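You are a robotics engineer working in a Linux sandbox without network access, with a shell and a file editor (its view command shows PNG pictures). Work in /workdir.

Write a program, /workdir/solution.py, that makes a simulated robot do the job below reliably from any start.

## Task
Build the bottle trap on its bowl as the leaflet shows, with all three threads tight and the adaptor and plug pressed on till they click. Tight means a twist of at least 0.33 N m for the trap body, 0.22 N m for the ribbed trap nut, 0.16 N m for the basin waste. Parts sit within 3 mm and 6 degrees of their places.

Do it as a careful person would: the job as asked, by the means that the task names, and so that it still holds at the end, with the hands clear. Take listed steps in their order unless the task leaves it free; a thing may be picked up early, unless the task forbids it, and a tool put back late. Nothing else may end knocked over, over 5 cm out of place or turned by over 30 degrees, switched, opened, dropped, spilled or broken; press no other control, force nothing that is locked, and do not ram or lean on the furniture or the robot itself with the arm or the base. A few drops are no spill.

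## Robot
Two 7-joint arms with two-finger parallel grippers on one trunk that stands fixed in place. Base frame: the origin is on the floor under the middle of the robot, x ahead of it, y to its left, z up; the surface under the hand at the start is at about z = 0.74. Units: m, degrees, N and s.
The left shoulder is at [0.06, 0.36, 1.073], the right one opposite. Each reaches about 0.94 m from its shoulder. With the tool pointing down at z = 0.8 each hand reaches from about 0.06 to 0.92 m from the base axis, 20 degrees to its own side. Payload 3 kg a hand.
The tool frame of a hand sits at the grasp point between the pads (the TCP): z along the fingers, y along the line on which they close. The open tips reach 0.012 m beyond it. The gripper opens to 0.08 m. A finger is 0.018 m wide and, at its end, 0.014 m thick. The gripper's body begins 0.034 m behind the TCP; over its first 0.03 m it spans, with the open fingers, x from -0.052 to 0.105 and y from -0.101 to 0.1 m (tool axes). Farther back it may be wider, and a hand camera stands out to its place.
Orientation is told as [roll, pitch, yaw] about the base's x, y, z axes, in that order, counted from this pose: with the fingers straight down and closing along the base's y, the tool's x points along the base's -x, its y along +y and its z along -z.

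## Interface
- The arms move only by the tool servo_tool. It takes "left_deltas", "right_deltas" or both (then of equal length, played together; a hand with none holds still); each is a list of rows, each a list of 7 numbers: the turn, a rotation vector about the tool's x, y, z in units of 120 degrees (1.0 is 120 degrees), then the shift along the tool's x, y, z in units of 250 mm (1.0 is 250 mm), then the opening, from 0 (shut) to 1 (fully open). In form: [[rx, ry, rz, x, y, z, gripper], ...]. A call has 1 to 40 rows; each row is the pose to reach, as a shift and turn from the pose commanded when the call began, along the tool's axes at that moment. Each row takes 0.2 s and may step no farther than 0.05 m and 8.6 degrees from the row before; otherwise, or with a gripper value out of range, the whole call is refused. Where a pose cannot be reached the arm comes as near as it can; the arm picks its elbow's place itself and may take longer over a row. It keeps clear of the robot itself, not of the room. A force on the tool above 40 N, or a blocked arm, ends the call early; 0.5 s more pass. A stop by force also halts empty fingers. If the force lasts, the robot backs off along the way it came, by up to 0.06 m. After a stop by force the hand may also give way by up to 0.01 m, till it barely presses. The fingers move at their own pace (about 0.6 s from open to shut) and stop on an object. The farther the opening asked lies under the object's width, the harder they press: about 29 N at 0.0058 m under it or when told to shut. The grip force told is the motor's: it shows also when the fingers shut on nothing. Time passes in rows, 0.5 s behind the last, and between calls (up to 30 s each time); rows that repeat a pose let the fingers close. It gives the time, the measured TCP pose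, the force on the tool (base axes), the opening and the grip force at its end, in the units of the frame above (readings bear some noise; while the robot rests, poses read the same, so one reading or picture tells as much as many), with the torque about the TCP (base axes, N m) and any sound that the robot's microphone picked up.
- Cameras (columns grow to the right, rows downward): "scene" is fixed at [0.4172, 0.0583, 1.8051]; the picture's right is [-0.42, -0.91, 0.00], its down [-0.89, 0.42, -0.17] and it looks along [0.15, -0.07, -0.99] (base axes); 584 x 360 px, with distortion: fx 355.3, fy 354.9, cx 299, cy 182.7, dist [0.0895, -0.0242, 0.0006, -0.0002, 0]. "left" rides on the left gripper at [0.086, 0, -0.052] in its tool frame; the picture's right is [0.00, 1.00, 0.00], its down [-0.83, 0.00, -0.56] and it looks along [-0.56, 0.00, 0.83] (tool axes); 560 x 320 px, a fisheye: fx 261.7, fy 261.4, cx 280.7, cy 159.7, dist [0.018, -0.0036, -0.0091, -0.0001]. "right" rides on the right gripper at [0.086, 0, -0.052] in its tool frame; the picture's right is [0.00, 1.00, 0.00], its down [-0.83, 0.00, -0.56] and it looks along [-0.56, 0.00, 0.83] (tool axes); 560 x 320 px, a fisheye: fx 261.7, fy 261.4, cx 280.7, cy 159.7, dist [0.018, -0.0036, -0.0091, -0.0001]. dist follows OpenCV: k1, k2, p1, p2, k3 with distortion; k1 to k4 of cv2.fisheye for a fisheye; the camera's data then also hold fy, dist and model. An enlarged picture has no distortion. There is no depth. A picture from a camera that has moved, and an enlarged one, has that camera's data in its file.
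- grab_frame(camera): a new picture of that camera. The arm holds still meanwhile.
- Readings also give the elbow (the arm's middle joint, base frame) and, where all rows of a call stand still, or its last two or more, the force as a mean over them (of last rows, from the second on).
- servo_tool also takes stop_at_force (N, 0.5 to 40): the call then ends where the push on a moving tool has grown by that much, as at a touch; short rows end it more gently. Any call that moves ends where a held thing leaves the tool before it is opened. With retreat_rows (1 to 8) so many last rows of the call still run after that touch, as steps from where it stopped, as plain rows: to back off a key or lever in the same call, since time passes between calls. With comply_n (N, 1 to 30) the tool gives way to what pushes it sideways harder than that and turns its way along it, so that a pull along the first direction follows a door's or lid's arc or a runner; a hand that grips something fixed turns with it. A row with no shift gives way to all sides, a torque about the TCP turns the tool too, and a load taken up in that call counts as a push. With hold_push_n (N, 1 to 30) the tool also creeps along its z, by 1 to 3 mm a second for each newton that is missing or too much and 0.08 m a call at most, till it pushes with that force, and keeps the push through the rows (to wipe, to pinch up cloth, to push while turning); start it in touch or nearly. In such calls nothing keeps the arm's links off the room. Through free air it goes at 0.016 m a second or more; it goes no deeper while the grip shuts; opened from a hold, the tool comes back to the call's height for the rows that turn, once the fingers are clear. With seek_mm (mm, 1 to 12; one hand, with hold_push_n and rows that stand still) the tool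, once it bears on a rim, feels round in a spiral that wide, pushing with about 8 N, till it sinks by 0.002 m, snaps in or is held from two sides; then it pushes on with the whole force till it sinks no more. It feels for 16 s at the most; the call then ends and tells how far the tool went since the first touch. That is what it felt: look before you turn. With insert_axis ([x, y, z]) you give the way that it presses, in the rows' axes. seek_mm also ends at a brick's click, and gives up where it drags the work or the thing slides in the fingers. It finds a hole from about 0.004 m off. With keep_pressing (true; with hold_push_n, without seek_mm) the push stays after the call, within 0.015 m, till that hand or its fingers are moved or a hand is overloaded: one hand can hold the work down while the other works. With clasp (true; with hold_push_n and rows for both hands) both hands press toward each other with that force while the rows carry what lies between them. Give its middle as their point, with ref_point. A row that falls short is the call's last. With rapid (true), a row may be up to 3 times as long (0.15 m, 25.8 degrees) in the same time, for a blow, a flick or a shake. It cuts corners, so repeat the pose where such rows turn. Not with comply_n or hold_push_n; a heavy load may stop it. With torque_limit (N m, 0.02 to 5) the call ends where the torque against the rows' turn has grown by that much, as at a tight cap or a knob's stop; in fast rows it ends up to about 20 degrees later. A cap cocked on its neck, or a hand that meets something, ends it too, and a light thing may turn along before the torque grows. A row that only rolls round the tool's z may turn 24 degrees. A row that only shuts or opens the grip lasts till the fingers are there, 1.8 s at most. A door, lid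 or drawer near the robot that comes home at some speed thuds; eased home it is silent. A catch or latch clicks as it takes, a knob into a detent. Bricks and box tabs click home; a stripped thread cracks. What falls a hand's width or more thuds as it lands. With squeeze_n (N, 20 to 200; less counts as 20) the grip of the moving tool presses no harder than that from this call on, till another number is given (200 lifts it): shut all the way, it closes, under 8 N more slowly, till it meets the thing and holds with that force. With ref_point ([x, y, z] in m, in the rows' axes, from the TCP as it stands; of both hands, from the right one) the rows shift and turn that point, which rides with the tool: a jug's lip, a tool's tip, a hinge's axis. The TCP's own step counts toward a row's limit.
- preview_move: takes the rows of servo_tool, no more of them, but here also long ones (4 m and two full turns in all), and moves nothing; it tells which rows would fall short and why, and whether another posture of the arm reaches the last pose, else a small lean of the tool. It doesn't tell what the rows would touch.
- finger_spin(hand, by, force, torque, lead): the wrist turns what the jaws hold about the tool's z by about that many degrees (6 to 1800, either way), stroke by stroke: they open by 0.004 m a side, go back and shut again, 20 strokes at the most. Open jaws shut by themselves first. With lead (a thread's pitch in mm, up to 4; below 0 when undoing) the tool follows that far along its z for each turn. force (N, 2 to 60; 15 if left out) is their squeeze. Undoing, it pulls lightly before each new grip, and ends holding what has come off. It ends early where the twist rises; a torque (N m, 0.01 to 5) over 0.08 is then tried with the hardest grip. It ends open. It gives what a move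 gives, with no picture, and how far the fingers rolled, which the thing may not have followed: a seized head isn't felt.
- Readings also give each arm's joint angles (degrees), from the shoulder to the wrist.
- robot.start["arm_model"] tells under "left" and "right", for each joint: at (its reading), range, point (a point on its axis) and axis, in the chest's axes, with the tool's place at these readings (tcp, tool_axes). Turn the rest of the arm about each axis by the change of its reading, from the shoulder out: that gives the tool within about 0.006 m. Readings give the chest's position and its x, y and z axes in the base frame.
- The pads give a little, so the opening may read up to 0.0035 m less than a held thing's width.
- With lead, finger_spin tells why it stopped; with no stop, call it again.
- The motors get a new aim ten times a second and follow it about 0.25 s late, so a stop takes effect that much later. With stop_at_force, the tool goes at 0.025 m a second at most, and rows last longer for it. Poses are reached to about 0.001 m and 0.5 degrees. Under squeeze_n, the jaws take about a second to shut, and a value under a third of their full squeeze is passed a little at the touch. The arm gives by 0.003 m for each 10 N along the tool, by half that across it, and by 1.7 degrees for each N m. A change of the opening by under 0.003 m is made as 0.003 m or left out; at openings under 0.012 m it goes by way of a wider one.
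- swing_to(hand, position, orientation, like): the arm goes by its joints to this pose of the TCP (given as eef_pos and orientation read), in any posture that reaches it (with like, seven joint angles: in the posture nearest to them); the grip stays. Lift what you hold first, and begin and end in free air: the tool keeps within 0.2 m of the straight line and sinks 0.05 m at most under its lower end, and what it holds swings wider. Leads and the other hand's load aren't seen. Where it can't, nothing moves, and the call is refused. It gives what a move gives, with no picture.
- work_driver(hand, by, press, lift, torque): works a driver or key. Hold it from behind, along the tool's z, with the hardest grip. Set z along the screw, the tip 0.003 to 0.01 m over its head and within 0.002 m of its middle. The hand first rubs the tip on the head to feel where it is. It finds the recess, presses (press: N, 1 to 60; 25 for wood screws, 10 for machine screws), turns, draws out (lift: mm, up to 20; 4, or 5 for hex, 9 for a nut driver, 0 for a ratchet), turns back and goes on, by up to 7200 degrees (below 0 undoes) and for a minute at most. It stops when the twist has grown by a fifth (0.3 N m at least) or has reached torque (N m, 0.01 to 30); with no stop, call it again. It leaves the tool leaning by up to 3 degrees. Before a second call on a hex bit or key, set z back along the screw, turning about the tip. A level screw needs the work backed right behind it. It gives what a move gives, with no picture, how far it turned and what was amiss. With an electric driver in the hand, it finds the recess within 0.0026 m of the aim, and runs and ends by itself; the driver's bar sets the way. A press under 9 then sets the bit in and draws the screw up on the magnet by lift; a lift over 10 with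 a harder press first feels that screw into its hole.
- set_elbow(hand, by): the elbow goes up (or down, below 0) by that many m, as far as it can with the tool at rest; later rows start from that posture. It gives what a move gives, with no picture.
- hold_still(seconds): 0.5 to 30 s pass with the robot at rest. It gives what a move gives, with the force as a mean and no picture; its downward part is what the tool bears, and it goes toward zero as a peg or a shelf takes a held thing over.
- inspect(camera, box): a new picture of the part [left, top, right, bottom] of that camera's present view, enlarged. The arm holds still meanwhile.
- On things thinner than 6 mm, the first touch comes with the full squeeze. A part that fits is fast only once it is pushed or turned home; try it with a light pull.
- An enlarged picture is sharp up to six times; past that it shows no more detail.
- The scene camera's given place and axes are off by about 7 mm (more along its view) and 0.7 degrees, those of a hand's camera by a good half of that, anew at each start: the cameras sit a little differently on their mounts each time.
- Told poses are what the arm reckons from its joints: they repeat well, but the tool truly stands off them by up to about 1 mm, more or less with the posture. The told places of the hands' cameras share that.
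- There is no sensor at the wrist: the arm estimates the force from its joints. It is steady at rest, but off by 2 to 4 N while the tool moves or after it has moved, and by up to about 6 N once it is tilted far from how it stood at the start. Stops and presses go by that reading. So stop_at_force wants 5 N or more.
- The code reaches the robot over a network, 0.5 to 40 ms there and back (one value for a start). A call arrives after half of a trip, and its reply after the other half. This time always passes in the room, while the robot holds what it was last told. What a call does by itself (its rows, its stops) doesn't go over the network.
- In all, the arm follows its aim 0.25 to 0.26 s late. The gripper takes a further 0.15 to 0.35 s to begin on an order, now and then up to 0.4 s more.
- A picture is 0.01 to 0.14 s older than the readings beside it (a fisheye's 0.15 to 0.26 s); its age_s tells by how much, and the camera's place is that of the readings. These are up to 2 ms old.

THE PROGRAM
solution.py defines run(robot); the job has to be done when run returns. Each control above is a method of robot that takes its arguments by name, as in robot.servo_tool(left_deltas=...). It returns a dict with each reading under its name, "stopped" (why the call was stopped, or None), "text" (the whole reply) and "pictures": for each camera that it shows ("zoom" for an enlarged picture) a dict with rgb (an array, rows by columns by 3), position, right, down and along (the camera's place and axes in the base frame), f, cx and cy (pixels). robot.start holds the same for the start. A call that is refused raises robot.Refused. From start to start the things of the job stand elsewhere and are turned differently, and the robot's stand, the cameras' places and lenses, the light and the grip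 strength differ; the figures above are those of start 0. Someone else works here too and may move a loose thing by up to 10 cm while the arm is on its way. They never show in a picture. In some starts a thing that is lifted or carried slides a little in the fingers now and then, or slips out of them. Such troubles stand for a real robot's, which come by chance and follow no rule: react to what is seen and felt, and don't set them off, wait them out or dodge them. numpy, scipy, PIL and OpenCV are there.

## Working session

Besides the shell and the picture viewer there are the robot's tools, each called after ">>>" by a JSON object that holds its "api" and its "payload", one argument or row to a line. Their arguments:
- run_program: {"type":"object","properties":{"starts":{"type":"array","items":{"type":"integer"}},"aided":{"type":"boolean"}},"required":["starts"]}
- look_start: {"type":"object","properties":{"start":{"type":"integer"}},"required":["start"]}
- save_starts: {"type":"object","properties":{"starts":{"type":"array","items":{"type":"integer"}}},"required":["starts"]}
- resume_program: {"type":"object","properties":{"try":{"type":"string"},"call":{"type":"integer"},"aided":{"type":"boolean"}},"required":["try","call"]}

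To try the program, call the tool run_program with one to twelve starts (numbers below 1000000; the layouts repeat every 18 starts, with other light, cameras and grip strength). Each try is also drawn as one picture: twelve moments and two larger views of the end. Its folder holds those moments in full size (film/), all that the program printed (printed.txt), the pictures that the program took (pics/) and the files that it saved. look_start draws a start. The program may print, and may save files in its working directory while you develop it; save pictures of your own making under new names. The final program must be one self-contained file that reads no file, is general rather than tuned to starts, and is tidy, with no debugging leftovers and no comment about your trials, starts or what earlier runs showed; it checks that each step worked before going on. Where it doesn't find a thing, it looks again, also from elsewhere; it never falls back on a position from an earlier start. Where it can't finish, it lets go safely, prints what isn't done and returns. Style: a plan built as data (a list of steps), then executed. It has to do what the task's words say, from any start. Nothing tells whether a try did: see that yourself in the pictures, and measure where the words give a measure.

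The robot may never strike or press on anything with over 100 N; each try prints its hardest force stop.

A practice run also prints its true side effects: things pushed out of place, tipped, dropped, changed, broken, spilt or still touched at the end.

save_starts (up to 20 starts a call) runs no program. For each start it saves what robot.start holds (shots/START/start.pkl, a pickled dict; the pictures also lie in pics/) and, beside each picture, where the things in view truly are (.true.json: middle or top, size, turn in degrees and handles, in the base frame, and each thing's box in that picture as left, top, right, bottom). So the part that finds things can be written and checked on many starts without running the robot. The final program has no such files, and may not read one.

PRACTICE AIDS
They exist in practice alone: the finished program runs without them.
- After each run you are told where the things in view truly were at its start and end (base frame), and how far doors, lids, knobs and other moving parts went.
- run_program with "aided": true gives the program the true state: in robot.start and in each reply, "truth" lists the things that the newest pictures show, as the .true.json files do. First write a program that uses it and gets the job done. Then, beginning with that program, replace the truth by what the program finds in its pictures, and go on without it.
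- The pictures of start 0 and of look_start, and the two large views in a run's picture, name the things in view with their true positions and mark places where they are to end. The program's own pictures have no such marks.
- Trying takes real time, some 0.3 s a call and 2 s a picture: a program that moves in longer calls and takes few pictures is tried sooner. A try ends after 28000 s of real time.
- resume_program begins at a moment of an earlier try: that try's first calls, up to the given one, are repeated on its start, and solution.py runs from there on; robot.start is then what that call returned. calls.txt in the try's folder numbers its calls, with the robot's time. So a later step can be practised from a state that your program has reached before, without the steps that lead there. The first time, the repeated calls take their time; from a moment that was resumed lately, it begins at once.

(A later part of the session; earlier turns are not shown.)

```bash
cd /workdir && wc -l src/* && cat dev/cfg.json && cat build.sh && cat dev/sub.py && cat src/f_job.py
```

```text
  232 src/a_geometry.py
   58 src/b_parts.py
  268 src/c_vision.py
  223 src/d_arms.py
  179 src/e_bench.py
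  654 src/f_job.py
  224 src/g_plan.py
 1838 total
{"mishaps":99,"keep":1,"resume":{},"drops":["seal","dip","body","pipe","cone","slip","nut","adaptor","waste","plug"]}
#!/bin/bash
# build.sh [dev]: concatenates src/*.py (+ dev/tail.py) into solution.py
cd /workdir; python3 - "$@" <<'P'
import glob,sys
fs=sorted(glob.glob('src/[a-z]_*.py'))+(['dev/'+a+'.py' for a in sys.argv[1:]])
open('solution.py','w').write('\n\n\n'.join(open(f).read().strip('\n') for f in fs)+'\n')
P
python3 -m py_compile solution.py && wc -l solution.py; python3 -m pyflakes solution.py 2>/dev/null | head
def sub(f,a,b):
    f='/workdir/src/'+f if '/' not in f else f
    s=open(f).read(); assert s.count(a)==1,(f,a[:60],s.count(a)); open(f,'w').write(s.replace(a,b))
# ---------------------------------------------------------------- getting about and finding things

HOVER, NUDGE = 0.07, 0.04
SURE = 0.5
ROOMY, TIGHT = 6 * MM, 2 * MM


def headings(step=15):
    return [turn("z", bearing)[:3, 1] for bearing in range(0, 360, step)]


def all_round(band, lean=0):
    return [Grip(band, across, lean) for across in headings()]


class Scout:
    """Moves the arms over the bench and keeps the bench up to date with what their cameras see."""

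    def __init__(self, robot):
        self.arms, self.bench = [Arm(robot, "left"), Arm(robot, "right")], Bench()
        self.chance, self.setbacks = np.random.default_rng(0), 0

    def other(self, arm):
        return self.arms[arm is self.arms[0]]

    def free_arms(self):
        return [arm for arm in self.arms if not arm.engaged]

    def nearest(self, point):
        return min(self.free_arms(), key=lambda arm: length(arm.linkage.points[1] - point))

    def holder(self, arm):
        """The points of the other hand, if that is holding the work."""
        other = self.other(arm)
        return [apply(other.pose, gripper(other.width))] if other.engaged else []

    def cruise(self, arm, goal):
        """Go up, over all that is in the way, and down to the goal, turning as the joints allow.
        An arm that falls short, or on a second attempt ends with its wrist bent backward, goes by its joints."""
        (joints,), (strain,) = arm.linkage.solve([goal])
        if np.isinf(strain):
            raise Mishap(f"the {arm.side} arm can't reach there")
        count = 2 + int(max(apart(arm.aim, goal)[0] / 0.03, np.abs(joints - arm.joints).max() / 0.1))
        poses = arm.linkage.forward(np.linspace(arm.joints, joints, count))[0]
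        poses[:, :3, 3] = np.linspace(arm.aim[:3, 3], goal[:3, 3], count)
        poses[0], poses[-1] = arm.aim, goal
        points = [gripper(arm.width)]
        if arm.load:
            points.append(apply(arm.load.pose, PARTS[arm.load.name].shape.skin))
        relief = self.bench.relief(floor=self.bench.top(self.bench.loose()), more=self.holder(arm))
        lacking = 0.015 - relief.clearance(poses, np.vstack(points), 0.02)
        rows_apart = np.abs(np.arange(count) - np.arange(count)[:, None])
        lifts = np.maximum(lacking - 0.02 * np.maximum(rows_apart - 1, 0), 0).max(1)
        rows = [arm.aim]
        for pose in [*map(raised, poses, lifts), goal]:
            rows += arm.rows_to(pose, 0.04, rows[-1])
        if not arm.glide(rows[1:]) or (self.setbacks and arm.joints[5] < min(joints[5], 0) - 0.3):
            arm.glide(arm.rows_to(raised(arm.aim, 0.06), 0.02))
            arm.swing(raised(goal, lifts.max() + 0.06), joints)
            arm.move(goal)

    def park(self, arm):
        if not arm.engaged and not near(arm.pose, arm.home, 0.02, 10):
            self.cruise(arm, arm.home)

    def travel(self, arm, goal):
        self.park(self.other(arm))
        self.cruise(arm, goal)

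    def rate(self, arm, poses, opening, meant=(), leeway=0.0, approach=UP * HOVER, margin=ROOMY):
        """The cost of each pose: infinite where the hand meets something or the arm can't go.

        The hand keeps the margin, a third of it from the parts that are meant. Its fingers may sink in by leeway."""
        poses, points, others = np.array(poses), gripper(opening, leeway), self.bench.relief(meant, more=self.holder(arm))
        room = np.minimum(self.bench.relief().clearance(poses, points, margin / 3), others.clearance(poses, points, margin))
        free, costs = room > 1.5 * MM, np.full(len(poses), np.inf)
        if free.any():
            poses = poses[free]
            strains = arm.linkage.solve(np.r_[poses, shift(*approach) @ poses])[1].reshape(2, -1)
            costs[free] = (strains.mean(0) + 2 * (others.clearance(poses, points, 16 * MM) < 0)
                           + [apart(arm.pose, pose)[1] / 200 for pose in poses]
                           + min(self.setbacks, 3) * self.chance.random(len(poses)))
        return costs

    def face(self, arm, point, distance, yaws=range(-180, 180, 30), leans=(0, 15, 30, 45), slant=34):
        """Bring the arm's camera to that distance from the point; tells whether it could."""
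        for lean in leans:
            poses = [arm.viewpoint(point, distance, yaw, lean, slant) for yaw in yaws]
            costs = self.rate(arm, [raised(pose, -0.01) for pose in poses], arm.width, approach=UP * 0.02)
            if np.isfinite(costs.min()):
                self.travel(arm, poses[costs.argmin()])
                return True
        return False

    def covers(self, name, point):
        """All that may hide the named part at this point: other parts, fingers and what they hold."""
        covers = self.bench.covers(name, point)
        for arm in self.arms:
            if length(arm.pose[:3, 3] - point) < 0.2:
                covers.append((fingers(round(arm.width / MM)), arm.pose))
                if arm.load and arm.load.name != name:
                    covers.append((PARTS[arm.load.name].shape, arm.pose @ arm.load.pose))
        return covers

    def recognise(self, name, guesses, picture, offsets, stiffness):
        """The share and pose of a part's best match in a close picture. A ring must be of its colour."""
        part = PARTS[name]
        picture = picture.only(part, self.bench.wood()) if part.wall else picture
        return match(part.shape, guesses, picture, self.covers(name, guesses[0][:3, 3]), offsets, stiffness)

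    def spot(self, arm, name, known, reach):
        """Look at a part from close by; gives its pose, or None if it isn't within reach of the known one."""
        shape = PARTS[name].shape
        picture = arm.look(apply(known, shape.middle), shape.radius + reach + 8 * MM)
        guesses = depths(shape, known, picture, reach)
        if PARTS[name].wall:
            guesses += [about(known[:3, 3], twist([0, 0, 0, *0.2 * axis])) @ known for axis in headings(45)]
        share, pose = self.recognise(name, guesses, picture, level(reach, 1.5 * MM), firmness(4, 6))
        return pose if share > SURE else None

    def look_again(self, arm, name):
        """Bring a loose part's pose up to date; tells whether it is about where it was."""
        bench, known = self.bench, self.bench.poses[name]
        pose = self.spot(arm, name, known, 0.012)
        if pose is None or bench.sunken(name, pose):
            bench.lose(name, known)
            return False
        bench.note(name, pose)
        return near(known, bench.poses[name], 0.012, 12)

    def confirm(self, name):
        bench, middle = self.bench, self.bench.middle(name)
        if self.face(self.nearest(middle), middle, 0.14 + PARTS[name].shape.radius):
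            self.look_again(self.nearest(middle), name)
        if name in bench.poses and not bench.possible(name, bench.poses[name]):
            del bench.poses[name]

    def find_bench(self):
        """Find the board and the leaflet from high above."""
        pictures = []
        for ahead, aside in ((0.45, 0.28), (0.55, 0.2), (0.38, 0.36)):
            for arm in self.arms:
                self.cruise(arm, shift(ahead, aside * arm.sign, 1.15) @ turn("y", 10) @ DOWN)
                pictures.append(arm.look_wide())
            share, board = find_board(pictures)
            if share > 0.35:
                self.bench.board, self.bench.leaflet = board, find_leaflet(pictures, board)[1]
                self.bench.poses["bowl"] = board
                return
        raise Mishap("the board is not in sight")

    def calibrate(self, arm):
        """Find how the arm's camera sits, and the bowl, from views of the bowl from several sides."""
        bench, shape, mark = self.bench, PARTS["bowl"].shape, UP * 0.045
        views = ((0.3, 0, (0, 15, 30), 18), (0.19, -80, (0, 15, 30), 34), (0.19, -40, (30, 45), 34),
                 (0.17, 0, (0, 15, 30), 40), (0.19, 40, (20, 35), 28), (0.19, 80, (0, 15, 30), 34))
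        pictures = [arm.look(apply(bench.board, mark), 0.055) for distance, yaw, leans, slant in views
                    if self.face(arm, apply(bench.board, mark), distance, [yaw], leans, slant)]
        for reach in (0.018, 0.006):
            matches = [(picture, *match(shape, depths(shape, bench.board, picture, reach), picture, [],
                                        level(reach, 1.5 * MM), firmness(5, 1))) for picture in pictures]
            sightings = [(picture, apply(pose, mark)) for picture, share, pose in matches if share > SURE]
            if len(sightings) < 3:
                self.find_bench()
                raise Mishap("the bowl is not in sight")
            point = calibrate(arm.camera, sightings, apply(bench.board, mark)[2])
            bench.board = bench.poses["bowl"] = moved_to(bench.board, [*point[:2], bench.board[2, 3]])

    def scan(self, names, aims, distance, yaws, places):
        """Take pictures of the aims and hunt for these parts in them; gives those that are still missing.
        One that has never been seen is first taken to stand as parts are laid out."""
        bench, pictures = self.bench, []
        for aim in aims:
            arm = self.nearest(aim)
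            pictures += [arm.look(aim, 0.48 * distance) for yaw in yaws if self.face(arm, aim, distance, [yaw], slant=26)]
        for upset in (False, True):
            for name in [name for name in names if name not in bench.poses and (upset or name not in bench.hints)]:
                part = PARTS[name]
                stances = [pose for pose in part.shape.resting([22, 70, 110, 158] * upset)
                           if (upset or (tilt(pose) < 1 if part.shape.round else 80 < tilt(pose) < 100))
                           and (part.foot or tilt(pose) < 91)]
                for share, pose in hunt(part, stances, pictures, places, bench.wood(), partial(bench.possible, name)):
                    if share > 0.3 and name not in bench.poses:
                        bench.note(name, pose, 8)
                        if share < 0.55 or tilt(pose) > 8:
                            self.confirm(name)
        return [name for name in names if name not in bench.poses]

    def scan_bench(self, names, yaw):
        aims = apply(self.bench.board, lattice([-0.05], [0.52, 0.32, 0.11, -0.11, -0.32, -0.52], [0]))
        places = apply(self.bench.board, lattice(span(-0.27, 0.27, 0.09), span(-0.54, 0.54, 0.09), [0]))
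        return self.scan(names, aims, 0.45, [yaw], places)

    def search(self, name):
        """Look for a part where it was last known, then everywhere from several sides."""
        hint = self.bench.hints.get(name)
        if hint is not None and not self.scan([name], [hint[:3, 3]], 0.33, [-40, 40],
                                              apply(hint, lattice(*[span(-0.135, 0.135, 0.09)] * 2, [0]))):
            return
        if all(self.scan_bench([name], yaw) for yaw in self.chance.permutation([-45, 0, 45])):
            raise Mishap(f"the {PARTS[name].title} is not in sight")

    def survey(self):
        self.find_bench()
        for arm in self.arms[::-1]:
            self.calibrate(arm)
        missing = self.scan_bench([name for name in PARTS if name not in self.bench.poses], 0)
        if missing:
            self.scan_bench(missing, 45)


# ---------------------------------------------------------------- handling the parts

class Fitter(Scout):
    """Picks parts up, sets them down and fastens them."""

    def grips(self, name, flipping, step):
        """The ways to take a loose part, the handiest first, each with the pose that it goes by."""
        part, pose = PARTS[name], self.bench.poses[name]
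        poses = [pose] if part.foot else [pose, pose @ part.shape.flip]
        if part.wall and not (part.top and self.bench.on_peg(name)):
            kinds = [((0, 5), lean, side * part.wall) for lean in (0, 15, 30) for side in (1, -1)]
        elif flipping:
            kinds = [(part.foot, lean, 0) for lean in range(90, 271, 15) if part.foot]
        else:
            kinds = [(part.top, lean, 0) for lean in ((0, 15, 30) if part.wall else range(-90, 91, 15))]
        ways = [(Grip(band, across, lean, pinch), pose)
                for pose in poses for across in headings(step) for band, lean, pinch in kinds]
        return sorted([way for way in ways if Grip.suits(*way)], key=lambda way: Grip.awkwardness(*way))

    def keyed(self, name, seat):
        """Whether it matters which way a part points on this seat."""
        return not PARTS[name].shape.round and self.bench.on_trap(seat)

    def placings(self, arm, name, held, seat, opening):
        """The cost and the tool's pose of the best way to set a held part on its seat. One that is laid on its side
        is best taken up again if its top points at the robot."""
        leeway = 0.01 * bool(PARTS[name].wall)
        if opening < 0.02:
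            seat = moved_to(seat, [*seat[:2, 3], self.bench.relief().height(seat[:3, 3], 0.026) - 3 * MM])
        poses = [about(apply(seat, PARTS[name].shape.middle), turn("z", bearing)) @ seat @ inverse(held)
                 for bearing in range(0, 360, 360 if self.keyed(name, seat) else 15)]
        costs = self.rate(arm, poses, opening, self.bench.stack, leeway, UP * 0.09) + 10 * (poses @ held)[:, 0, 2]
        return costs.min(), poses[costs.argmin()]

    def choose(self, name, seat=None, flipping=False, margin=ROOMY):
        """The arm and grip that best take a part, and on to its seat if one is given; None if none do."""
        ways, onward = self.grips(name, flipping, 15 if margin == ROOMY else 5), {}
        for first in range(0, len(ways), 72):
            batch, choices = ways[first:first + 72], []
            for arm in self.free_arms():
                costs = self.rate(arm, [grip.on(pose) for grip, pose in batch], batch[0][0].opening, [name],
                                  0.01 * bool(batch[0][0].pinch), margin=margin)
                for cost, (grip, pose) in zip(costs, batch):
                    kind = arm.side, grip.lean, grip.pinch, self.keyed(name, seat) and tuple(grip.across)
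                    if np.isfinite(cost) and seat is not None and kind not in onward:
< truncated lines 278-414 >
...       raise Mishap(f"the {PARTS[name].title} is not where it seemed to be")

    def close_in(self, arm, name, pose, grip):
        """Take hold of a part from the side; gives the part's pose."""
        self.travel(arm, grip.on(pose) @ shift(0, 0, -HOVER))
        arm.set_jaws(grip.opening)
        seen = self.spot(arm, name, pose, 6 * MM)
        if seen is not None:
            pose = shift(*(grip.on(seen) - grip.on(pose))[:3, 3] * LEVEL) @ pose if name in self.bench.stack else seen
        arm.engaged = True
        arm.move(grip.on(pose) @ shift(0, 0, -0.045))
        arm.feel(grip.on(pose), 8)
        if not near(arm.pose, grip.on(pose), 4 * MM, 4):
            raise Mishap(f"the {arm.side} hand could not get round the {PARTS[name].title}")
        self.clasp(arm, name, grip)
        return pose

    def back_off(self, arm):
        """Let go and draw back along the fingers."""
        arm.set_jaws(max(arm.opening, arm.width + 0.02))
        arm.move(arm.aim @ shift(0, 0, -HOVER), 0.015)
        arm.engaged = False

    def hand_over(self, giver):
        """Pass a part that is held by its foot to the other hand, which takes it by its top."""
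        taker, load, meetings = self.other(giver), giver.load, []
        for ahead, swivel, roll, side in lattice([0.45, 0.55], [-20, 0, 20], range(0, 360, 45), [1, -1]):
            pose = shift(ahead, 0, 1.06) @ turn("z", swivel - 90 * giver.sign) @ turn("y", 90) @ turn("z", roll)
            tool = pose @ inverse(load.pose)
            meetings.append((pose, tool, Grip(PARTS[load.name].top, side * np.cross(tool[:3, 1], pose[:3, 2]))))
        aside = np.array([0, HOVER * giver.sign, 0])
        costs = (self.rate(giver, [tool for _, tool, _ in meetings], WIDEST, approach=aside)
                 + self.rate(taker, [grip.on(pose) for pose, _, grip in meetings], WIDEST, approach=-aside))
        pose, tool, grip = meetings[costs.argmin()]
        self.travel(giver, tool)
        self.look_in_hand(giver, giver.look(pose[:3, 3], 0.06))
        giver.engaged = True
        try:
            pose = self.close_in(taker, load.name, giver.pose @ load.pose, grip)
        finally:
            giver.engaged = False
        self.back_off(giver)
        taker.load, taker.engaged = replace(load, pose=inverse(taker.pose) @ pose, width=taker.width), False
        return taker

    def can_place(self, arm, seat):
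        return np.isfinite(self.placings(arm, arm.load.name, arm.load.pose, seat, arm.load.opening)[0])

    def fetch(self, name, seat):
        """Get a part into a hand that can bring it to its seat; gives that arm.

        One that is taken by its foot goes from hand to hand. One that can't go there at once is first put aside."""
        for _ in range(3):
            arm = self.pick(name, seat)
            if arm.load.pose[2, 2] > 0.6:
                arm = self.hand_over(arm)
            if self.can_place(arm, seat):
                return arm
            self.put_aside(arm)
        raise Mishap(f"there is no way to bring the {PARTS[name].title} to its place")

    def look_in_hand(self, arm, picture):
        """Find how the part sits in the fingers. It counts as unmoved unless the picture clearly says otherwise,
        which a view along its axis hardly can."""
        load, held, pivot = arm.load, arm.pose @ arm.load.pose, arm.pose @ shift(0, 0, 4 * MM)
        guesses = [pivot @ turn("xy", (roll, pitch)) @ inverse(pivot) @ held for pitch in (0, -8, 8, -16, 16, -28, 28)
                   for roll in ((0, -8, 8, -16, 16, -24, 24) if load.pinched else (0,))]
        slides = lattice(span(-0.01, 0.01, MM), span(-2 * MM, 2 * MM, MM) if load.pinched else [0], span(-0.01, 0.01, MM))
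        matches = [self.recognise(load.name, guesses, picture, slides @ arm.pose[:3, :3].T,
                                  firmness(3, 6) if load.pinched else firmness((3, 0.5, 3), (2, 6, 2), arm.pose))]
        if not load.pinched:
            share, pose = self.recognise(load.name, [held @ turn("z", yaw) for yaw in (0, -6, 6)], picture,
                                         np.zeros((1, 3)), firmness(0.4, (1, 1, 8), held))
            matches.append((share + 0.1 + 0.2 * (unit((held - picture.pose)[:3, 3]) @ held[:3, 2]) ** 8, pose))
        share, pose = best_of(matches, 1)[0]
        if share > SURE:
            load.pose = inverse(arm.pose) @ pose

    def take_aim(self, arm, seat, onto):
        """Look at the held part and at the one that it goes onto; gives the seat and whether it was seen.
        The flatter the view, the less it counts along its line of sight."""
        bench, held = self.bench, arm.pose @ arm.load.pose
        top = apply(held, UP * PARTS[arm.load.name].shape.height)
        mouth = apply(bench.poses[onto], UP * PARTS[onto].shape.height) if onto else held[:3, 3]
        picture = arm.look((top + mouth) / 2 - 0.005 * UP, length(top - mouth) / 2 + 0.035)
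        self.look_in_hand(arm, picture)
        if not onto or not picture.shows(mouth, 0.018):
            return seat, not onto
        share, pose = self.recognise(onto, [bench.poses[onto]], picture, level(4 * MM, MM), firmness((3, 3, 0.2), (0.5, 0.5, 2)))
        if share < 0.7 * SURE:
            return seat, False
        change, sight = (apply(pose, UP * PARTS[onto].shape.height) - mouth) * LEVEL, unit(mouth - picture.pose[:3, 3])
        doubt = max(0, 1 - (sight[2] / length(sight * LEVEL)) ** 2)
        bench.poses[onto] = shift(*change - doubt * unit(sight * LEVEL) * (change @ unit(sight * LEVEL))) @ bench.poses[onto]
        return moved_to(seat, [*bench.poses[onto][:2, 3], seat[2, 3]]), True

    def lower(self, arm, goal, enough):
        """Feel the tool down toward the goal till it is low enough. Where the part catches, try a little aside,
        mostly along the line of sight."""
        sight = unit((arm.pose[:3, :3] @ LENS) * LEVEL)
        for along, across in ((0, 0), (0, 0), (2, 0), (-2, 0), (1, 1.7), (-1, 1.7), (-1, -1.7), (1, -1.7), (4, 0), (-4, 0)):
            aside = shift(*(along * sight + across * np.cross(UP, sight)) * MM) @ goal
            if along:
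                arm.move(raised(arm.aim, 4 * MM), 4 * MM)
                arm.move(moved_to(aside, [*aside[:2, 3], arm.aim[2, 3]]), 4 * MM)
            arm.feel(aside, 6)
            if arm.pose[2, 3] < enough:
                return
        arm.rise(0.03)
        raise Mishap(f"the {PARTS[arm.load.name].title} caught on its way down")

    def set_down(self, arm, seat, fall, onto=None):
        """Lower the held part to within fall of its seat, aiming at the part that it goes onto, and let go: it slides
        the rest of the way. A ring only goes till the fingers meet something."""
        bench, load = self.bench, arm.load
        mouth = bench.top(bench.stack) if onto else seat[2, 3]

        def carrying(foot):
            place = moved_to(seat, [*seat[:2, 3], foot])
            return (place if self.keyed(load.name, seat) else aligned(arm.pose @ load.pose, place)) @ inverse(load.pose)

        for _ in range(3):
            cost, planned = self.placings(arm, load.name, load.pose, seat, load.opening)
            if np.isinf(cost):
                raise Mishap(f"the {PARTS[load.name].title} can't be set down as it is held")
            seat = raised(planned @ load.pose, seat[2, 3] - (planned @ load.pose)[2, 3])
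            self.travel(arm, raised(seat, mouth + 0.04 - seat[2, 3]) @ inverse(load.pose))
            seat, aimed = self.take_aim(arm, seat, onto)
            if apart(carrying(mouth), planned)[1] < 8:
                break
        arm.move(carrying(mouth + 0.01), 0.015)
        if not aimed:
            seat, _ = self.take_aim(arm, seat, onto)
            arm.move(carrying(mouth + 0.008))
        if PARTS[load.name].wall:
            arm.feel(carrying(max(seat[2, 3], mouth - 0.012) - MM), 5)
        else:
            self.lower(arm, carrying(seat[2, 3] - 3 * MM), carrying(seat[2, 3] + fall)[2, 3])
        bench.poses[load.name] = aligned(arm.pose @ load.pose, seat)
        arm.set_jaws(load.opening)
        arm.rise(0.03 + (max(0, bench.top(bench.stack) - arm.aim[2, 3]) if onto else 0))

    def put_aside(self, arm, fall=0.012):
        """Set the held part down on a bare spot: upright if the hand allows, else the way that it lay."""
        part, taken = PARTS[arm.load.name], arm.load.taken
        lying = shift(*-apply(taken, part.shape.middle)[:2], 3 * MM - apply(taken, part.shape.skin)[:, 2].min()) @ taken
        for spot in self.bench.free_spots(arm.sign, self.holder(arm)):
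            for seat in (spot, spot @ lying):
                if self.can_place(arm, seat):
                    return self.set_down(arm, seat, fall)
        raise Mishap(f"there is no room to put the {part.title} down")

    def examine(self, arm, name, seat):
        """Bring the pose of a part on the trap up to date: it may be on this seat, below it or stuck above it."""
        bench, shape = self.bench, PARTS[name].shape
        rim = max(bench.top(bench.stack - {name}) - seat[2, 3], 0)
        guesses = [raised(seat, rise) @ turn("z", yaw) for rise in sorted(np.arange(0 if PARTS[name].wall else -0.012, rim + 0.009, 3 * MM), key=abs)
                   for yaw in range(0, 360, 360 if shape.round else 10)]
        guesses += [raised(seat, rim - 4 * MM) @ turn("z", yaw) @ shift(aside * MM, 0, 0) @ turn("y", slant) for yaw in range(0, 360, 30)
                    for slant, aside in ((8, 0), (16, 1), (26, 3), (36, 6), (46, 9)) if shape.round]
        point = apply(seat, UP * max(shape.height - 0.02, rim / 2))
        for yaws in (range(-180, 180, 30), (50, 80), (-50, -80)):
            if self.face(arm, point, 0.17, yaws):
                share, pose = self.recognise(name, guesses, arm.look(point, 0.04 + shape.radius / 2),
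                                             level(4.5 * MM, 1.5 * MM), firmness(4, 6))
                if share > SURE:
                    bench.poses[name] = upright(pose, shape.middle) if name in bench.stack else pose
                    return
        if name in bench.poses:
            bench.lose(name, seat)
        raise Mishap(f"the {PARTS[name].title} is not on the trap")

    def stand_over(self, name, pose, arms, grips, motion=np.eye(4)):
        """Bring the handiest arm over a part on the trap that is to make this motion; gives the arm and its grip."""
        costs = np.array([sum(self.rate(arm, [move @ grip.on(pose) for grip in grips], grips[0].opening, self.bench.stack | {name})
                              for move in (np.eye(4), motion)) / 2
                          + [grip.awkwardness(pose) + 10 * abs(grip.across @ pose[:3, 2]) for grip in grips] for arm in arms])
        if np.isinf(costs.min()):
            raise Mishap(f"no hand can get over the {PARTS[name].title}")
        which, how = np.unravel_index(costs.argmin(), costs.shape)
        self.travel(arms[which], raised(grips[how].on(pose), HOVER))
        return arms[which], grips[how]

    def push(self, arm, name, axis, grip, opening, depth, force):
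        """Set the fingertips on a part's top, that far apart about an upright axis, and press them down
        by depth or to that force; gives the reply."""
        touch = replace(grip, band=(0, 8)).on(moved_to(axis, [*axis[:2, 3], self.bench.top([name])]))
        arm.move(raised(touch, 0.02), 0.015)
        arm.set_jaws(opening)
        arm.move(raised(touch, 0.004))
        reply = arm.feel(raised(touch, -depth), force, 1.2 * MM)
        arm.move(raised(touch, 0.05), 0.015)
        return reply

    def settle(self, name, seat):
        """Take a ring that hangs askew on the trap, level it about its low side and ease it down; gives the arm."""
        bench, pose, part = self.bench, self.bench.poses[name], PARTS[name]
        radii, mouth = part.shape.solids[0].section[:, 0], bench.top(bench.stack)
        righted = upright(pose, -radii.min() * unit(pose[2, :3] * LEVEL))
        righted[2, 3] = min(mouth - MM, bench.top([name]) - part.shape.height)
        righting = righted @ inverse(pose)
        grips = [grip for lean in (0, 15, -15, 30, -30) for grip in all_round((radii.max() / MM, 3.5), lean)]
        arm, grip = self.stand_over(name, pose, self.arms, grips, righting)
        try:
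            self.straddle(arm, name, pose, grip)
        finally:
            bench.lose(name, pose)
        arm.set_jaws(2 * radii.mean() + MM)
        arm.follow(arm.rows_to(righting @ arm.aim, 2.5 * MM))
        arm.feel(raised(arm.aim, max(seat[2, 3] - righted[2, 3], -0.012)), 5)
        arm.set_jaws(grip.opening)
        arm.rise(0.05)
        return arm

    def steady(self, name, band):
        """Hold a mounted part from the side, camera down, with the arm that the work from above needs less.
        That arm comes by its joints, since in another posture its wrist would reach the board."""
        pose = self.bench.poses[name]
        grips, above = all_round(band, -95), [raised(grip.on(pose), 0.07) for grip in all_round(band)]
        starts = [grip.on(pose) @ shift(0, 0, -HOVER) for grip in grips]
        costs = np.array([self.rate(arm, [grip.on(pose) for grip in grips], WIDEST, self.bench.stack, approach=0 * UP)
                          + self.rate(arm, starts, WIDEST, approach=0.15 * UP)
                          + [4 * (1 + arm.sign * grip.on(pose)[1, 2]) for grip in grips]
                          + self.rate(self.other(arm), above, WIDEST).min() for arm in self.arms])
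        if np.isinf(costs.min()):
            raise Mishap(f"no hand can hold the {PARTS[name].title}")
        which, how = np.unravel_index(costs.argmin(), costs.shape)
        for arm in self.arms:
            self.park(arm)
        arm, start = self.arms[which], raised(starts[how], 0.15)
        arm.swing(start, arm.linkage.solve([start])[0][0])
        self.close_in(arm, name, pose, grips[how])

    def tighten(self, arm, name, grip, torque):
        """With the open fingers round a threaded part, turn it till it bears that torque; gives what it bore, or 0.
        The reading's zero drifts as the arm moves, so it is taken again with the fingers open."""
        for _ in range(4):
            zero = arm.twist
            self.clasp(arm, name, grip)
            firm, reading = arm.wring(zero - torque - 0.05), arm.twist
            arm.set_jaws(grip.opening)
            if not firm:
                break
            if arm.twist - reading > torque:
                return arm.twist - reading
        return 0

    def free_hands(self, fall=0.012):
        """Let go of the trap and put down whatever is still held."""
        for arm in self.arms:
            if arm.engaged:
                self.back_off(arm)
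        for arm in self.arms:
            if arm.load:
                self.put_aside(arm, fall)

    def finish(self):
        with suppress(Mishap):
            self.free_hands(fall=HOVER)
        for arm in self.arms:
            with suppress(Mishap):
                self.park(arm)
```

```bash
cd /workdir && sed -n 275,416p src/f_job.py
```

```text
        arm.follow([tipping @ arm.aim, slip @ tipping @ arm.aim])
        arm.set_jaws(0.066)
        self.bench.poses[name] = slip @ hinge @ turn("x", 9 * side) @ inverse(hinge) @ pose
        arm.rise(0.025)
        arm.move(raised(grip.on(self.bench.poses[name]), HOVER))

    def straddle(self, arm, name, pose, grip):
        """From above, lower the open fingers round a part at this pose, or till they stand on what it lies on."""
        goal = grip.on(pose)
        arm.set_jaws(grip.opening)
        arm.move(raised(goal, 0.045))
        for _ in range(2):
            reply = arm.feel(goal, 5 if grip.pinch else 7)
            if arm.pose[2, 3] - goal[2, 3] < (9 if PARTS[name].wall else 2.5) * MM:
                if PARTS[name].wall and reply["stopped"]:
                    arm.follow([raised(arm.aim, -MM)])
                return
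        arm.rise(0.05)
        raise Mishap(f"the fingers met something on their way to the {PARTS[name].title}")

    def clasp(self, arm, name, grip):
        """Shut the fingers on a part and check their width and their hold."""
        arm.set_jaws(0, 20 if PARTS[name].wall else 200)
        low, high = (1.5, 8) if grip.pinch else (2 * grip.band[0] - 5, 2 * grip.band[0] + 3)
        if not low * MM < arm.width < high * MM or arm.squeeze < 6:
            arm.set_jaws(grip.opening)
            raise Mishap(f"the fingers missed the {PARTS[name].title}")

    def can_take(self, name):
        return bool(self.choose(name) or self.choose(name, flipping=True))

    def foresight(self):
        """A copy with a bench of its own, to try things out on."""
        twin = copy(self)
        twin.bench = deepcopy(self.bench)
        return twin

    def ways_out(self, name):
        """The directions in which a part may be pushed, with what speaks against each. None leads off the board."""
        bench, foresight = self.bench, self.foresight()
        skin, middle, others = bench.skin(name), bench.middle(name), bench.relief([name])
        for way in headings(30) @ bench.board[:3, :3].T:
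            swept, goal = np.vstack([skin + gone * way for gone in span(0.01, NUDGE, 0.01)]), middle + NUDGE * way
            if bench.off_board(goal) < bench.off_board(middle) + MM:
                hindrance = (200 * np.mean(others.height(swept, 0) > swept[:, 2] + 2 * MM) + 10 * bench.crowding(goal, others)
                             + 30 * length(goal - [0.45, 0, TABLE]))
                for pushes in (1, 2):
                    foresight.bench.poses[name] = shift(*pushes * NUDGE * way) @ bench.poses[name]
                    hindrance -= 10 * foresight.can_take(name)
                yield way, hindrance

    def nudge(self, name):
        """Push a part toward open ground with the shut fingers, as low on it as they can get."""
        bench, skin, middle = self.bench, self.bench.skin(name), self.bench.middle(name)
        arm, points, relief, others, pushes = self.nearest(middle), gripper(0), bench.relief(), bench.relief([name]), []
        for way, hindrance in self.ways_out(name):
            for yaw, lean, gap in lattice(range(0, 360, 90), [0, -30, 30, -55, 55], [0.008, 0.016, 0.024]):
                behind = middle - (((middle - skin) @ way).max() + gap) * way
                start = Grip((0, 0), apply(turn("z", yaw), way), lean).on(shift(*behind))
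                path = [shift(*gone * way) @ start for gone in span(0, gap + NUDGE - 0.01, 0.012)]
                sink = min(*relief.clearance([start], points, 2 * MM), *others.clearance(path, points, 4 * MM)) - 2 * MM
                if middle[2] - sink < skin[:, 2].max():
                    pushes.append((hindrance - 200 * sink + abs(lean) / 30 + self.setbacks * self.chance.random(),
                                   raised(start, -sink), raised(path[-1], -sink)))
        bench.lose(name, bench.poses[name])
        for _, start, end in sorted(pushes, key=lambda push: push[0]):
            if arm.linkage.solve([raised(start, HOVER), start, end])[1].max() < 6:
                self.travel(arm, raised(start, HOVER))
                arm.set_jaws(0)
                if not arm.feel(start, 7)["stopped"]:
                    arm.feel(end, 8)
                return arm.rise(HOVER)
        raise Mishap(f"there is no way to take the {PARTS[name].title}")

    def make_way(self, name):
        """Free a part that no hand can take: move a neighbour that it leans on or that hems it in, else the part."""
        bench, foresight = self.bench, self.foresight()
        gaps = {other: length(bench.middle(other) - bench.middle(name)) for other in bench.loose() if other != name}
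        neighbours = [other for other in sorted(gaps, key=gaps.get) if gaps[other] < 0.14]
        for other in neighbours:
            del foresight.bench.poses[other]
        hemmed = foresight.can_take(name)
        movable = next((other for other in neighbours if (hemmed or gaps[other] < 0.04) and self.choose(other)), None)
        if movable:
            self.put_aside(self.pick(movable))
            bench.lose(name, bench.poses[name])
        else:
            self.nudge(name)

    def pick(self, name, seat=None):
        """Take a part: if it can be done, so that it can go straight to its seat. Gives the arm."""
        bench = self.bench
        for _ in range(5):
            if name not in bench.poses:
                self.search(name)
            choice = next(filter(None, (self.choose(name, goal, flipping, margin) for margin in (ROOMY, TIGHT)
                                        for goal, flipping in ((seat, False), (None, False), (None, True)))), None)
            if choice is None:
                self.make_way(name)
                continue
            arm, grip = choice
            self.travel(arm, raised(grip.on(bench.poses[name]), HOVER))
            arm.set_jaws(0.066 if grip.pinch else grip.opening)
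            if not self.look_again(arm, name):
                continue
            if name == "seal" and bench.on_peg(name):
                self.lever(arm, name, grip)
                if not self.look_again(arm, name) or bench.on_peg(name):
                    continue
            pose = bench.poses[name]
            try:
                self.straddle(arm, name, pose, grip)
                self.clasp(arm, name, grip)
            finally:
                bench.lose(name, pose)
            arm.load = Load(name, inverse(arm.pose) @ pose, arm.width, pose)
            arm.rise(0.03)
            return arm
        raise Mishap(f"the {PARTS[name].title} is not where it seemed to be")

    def close_in(self, arm, name, pose, grip):
        """Take hold of a part from the side; gives the part's pose."""
        self.travel(arm, grip.on(pose) @ shift(0, 0, -HOVER))
        arm.set_jaws(grip.opening)
        seen = self.spot(arm, name, pose, 6 * MM)
        if seen is not None:
            pose = shift(*(grip.on(seen) - grip.on(pose))[:3, 3] * LEVEL) @ pose if name in self.bench.stack else seen
        arm.engaged = True
        arm.move(grip.on(pose) @ shift(0, 0, -0.045))
        arm.feel(grip.on(pose), 8)
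        if not near(arm.pose, grip.on(pose), 4 * MM, 4):
            raise Mishap(f"the {arm.side} hand could not get round the {PARTS[name].title}")
        self.clasp(arm, name, grip)
        return pose

    def back_off(self, arm):
        """Let go and draw back along the fingers."""
        arm.set_jaws(max(arm.opening, arm.width + 0.02))
        arm.move(arm.aim @ shift(0, 0, -HOVER), 0.015)
        arm.engaged = False

    def hand_over(self, giver):
```

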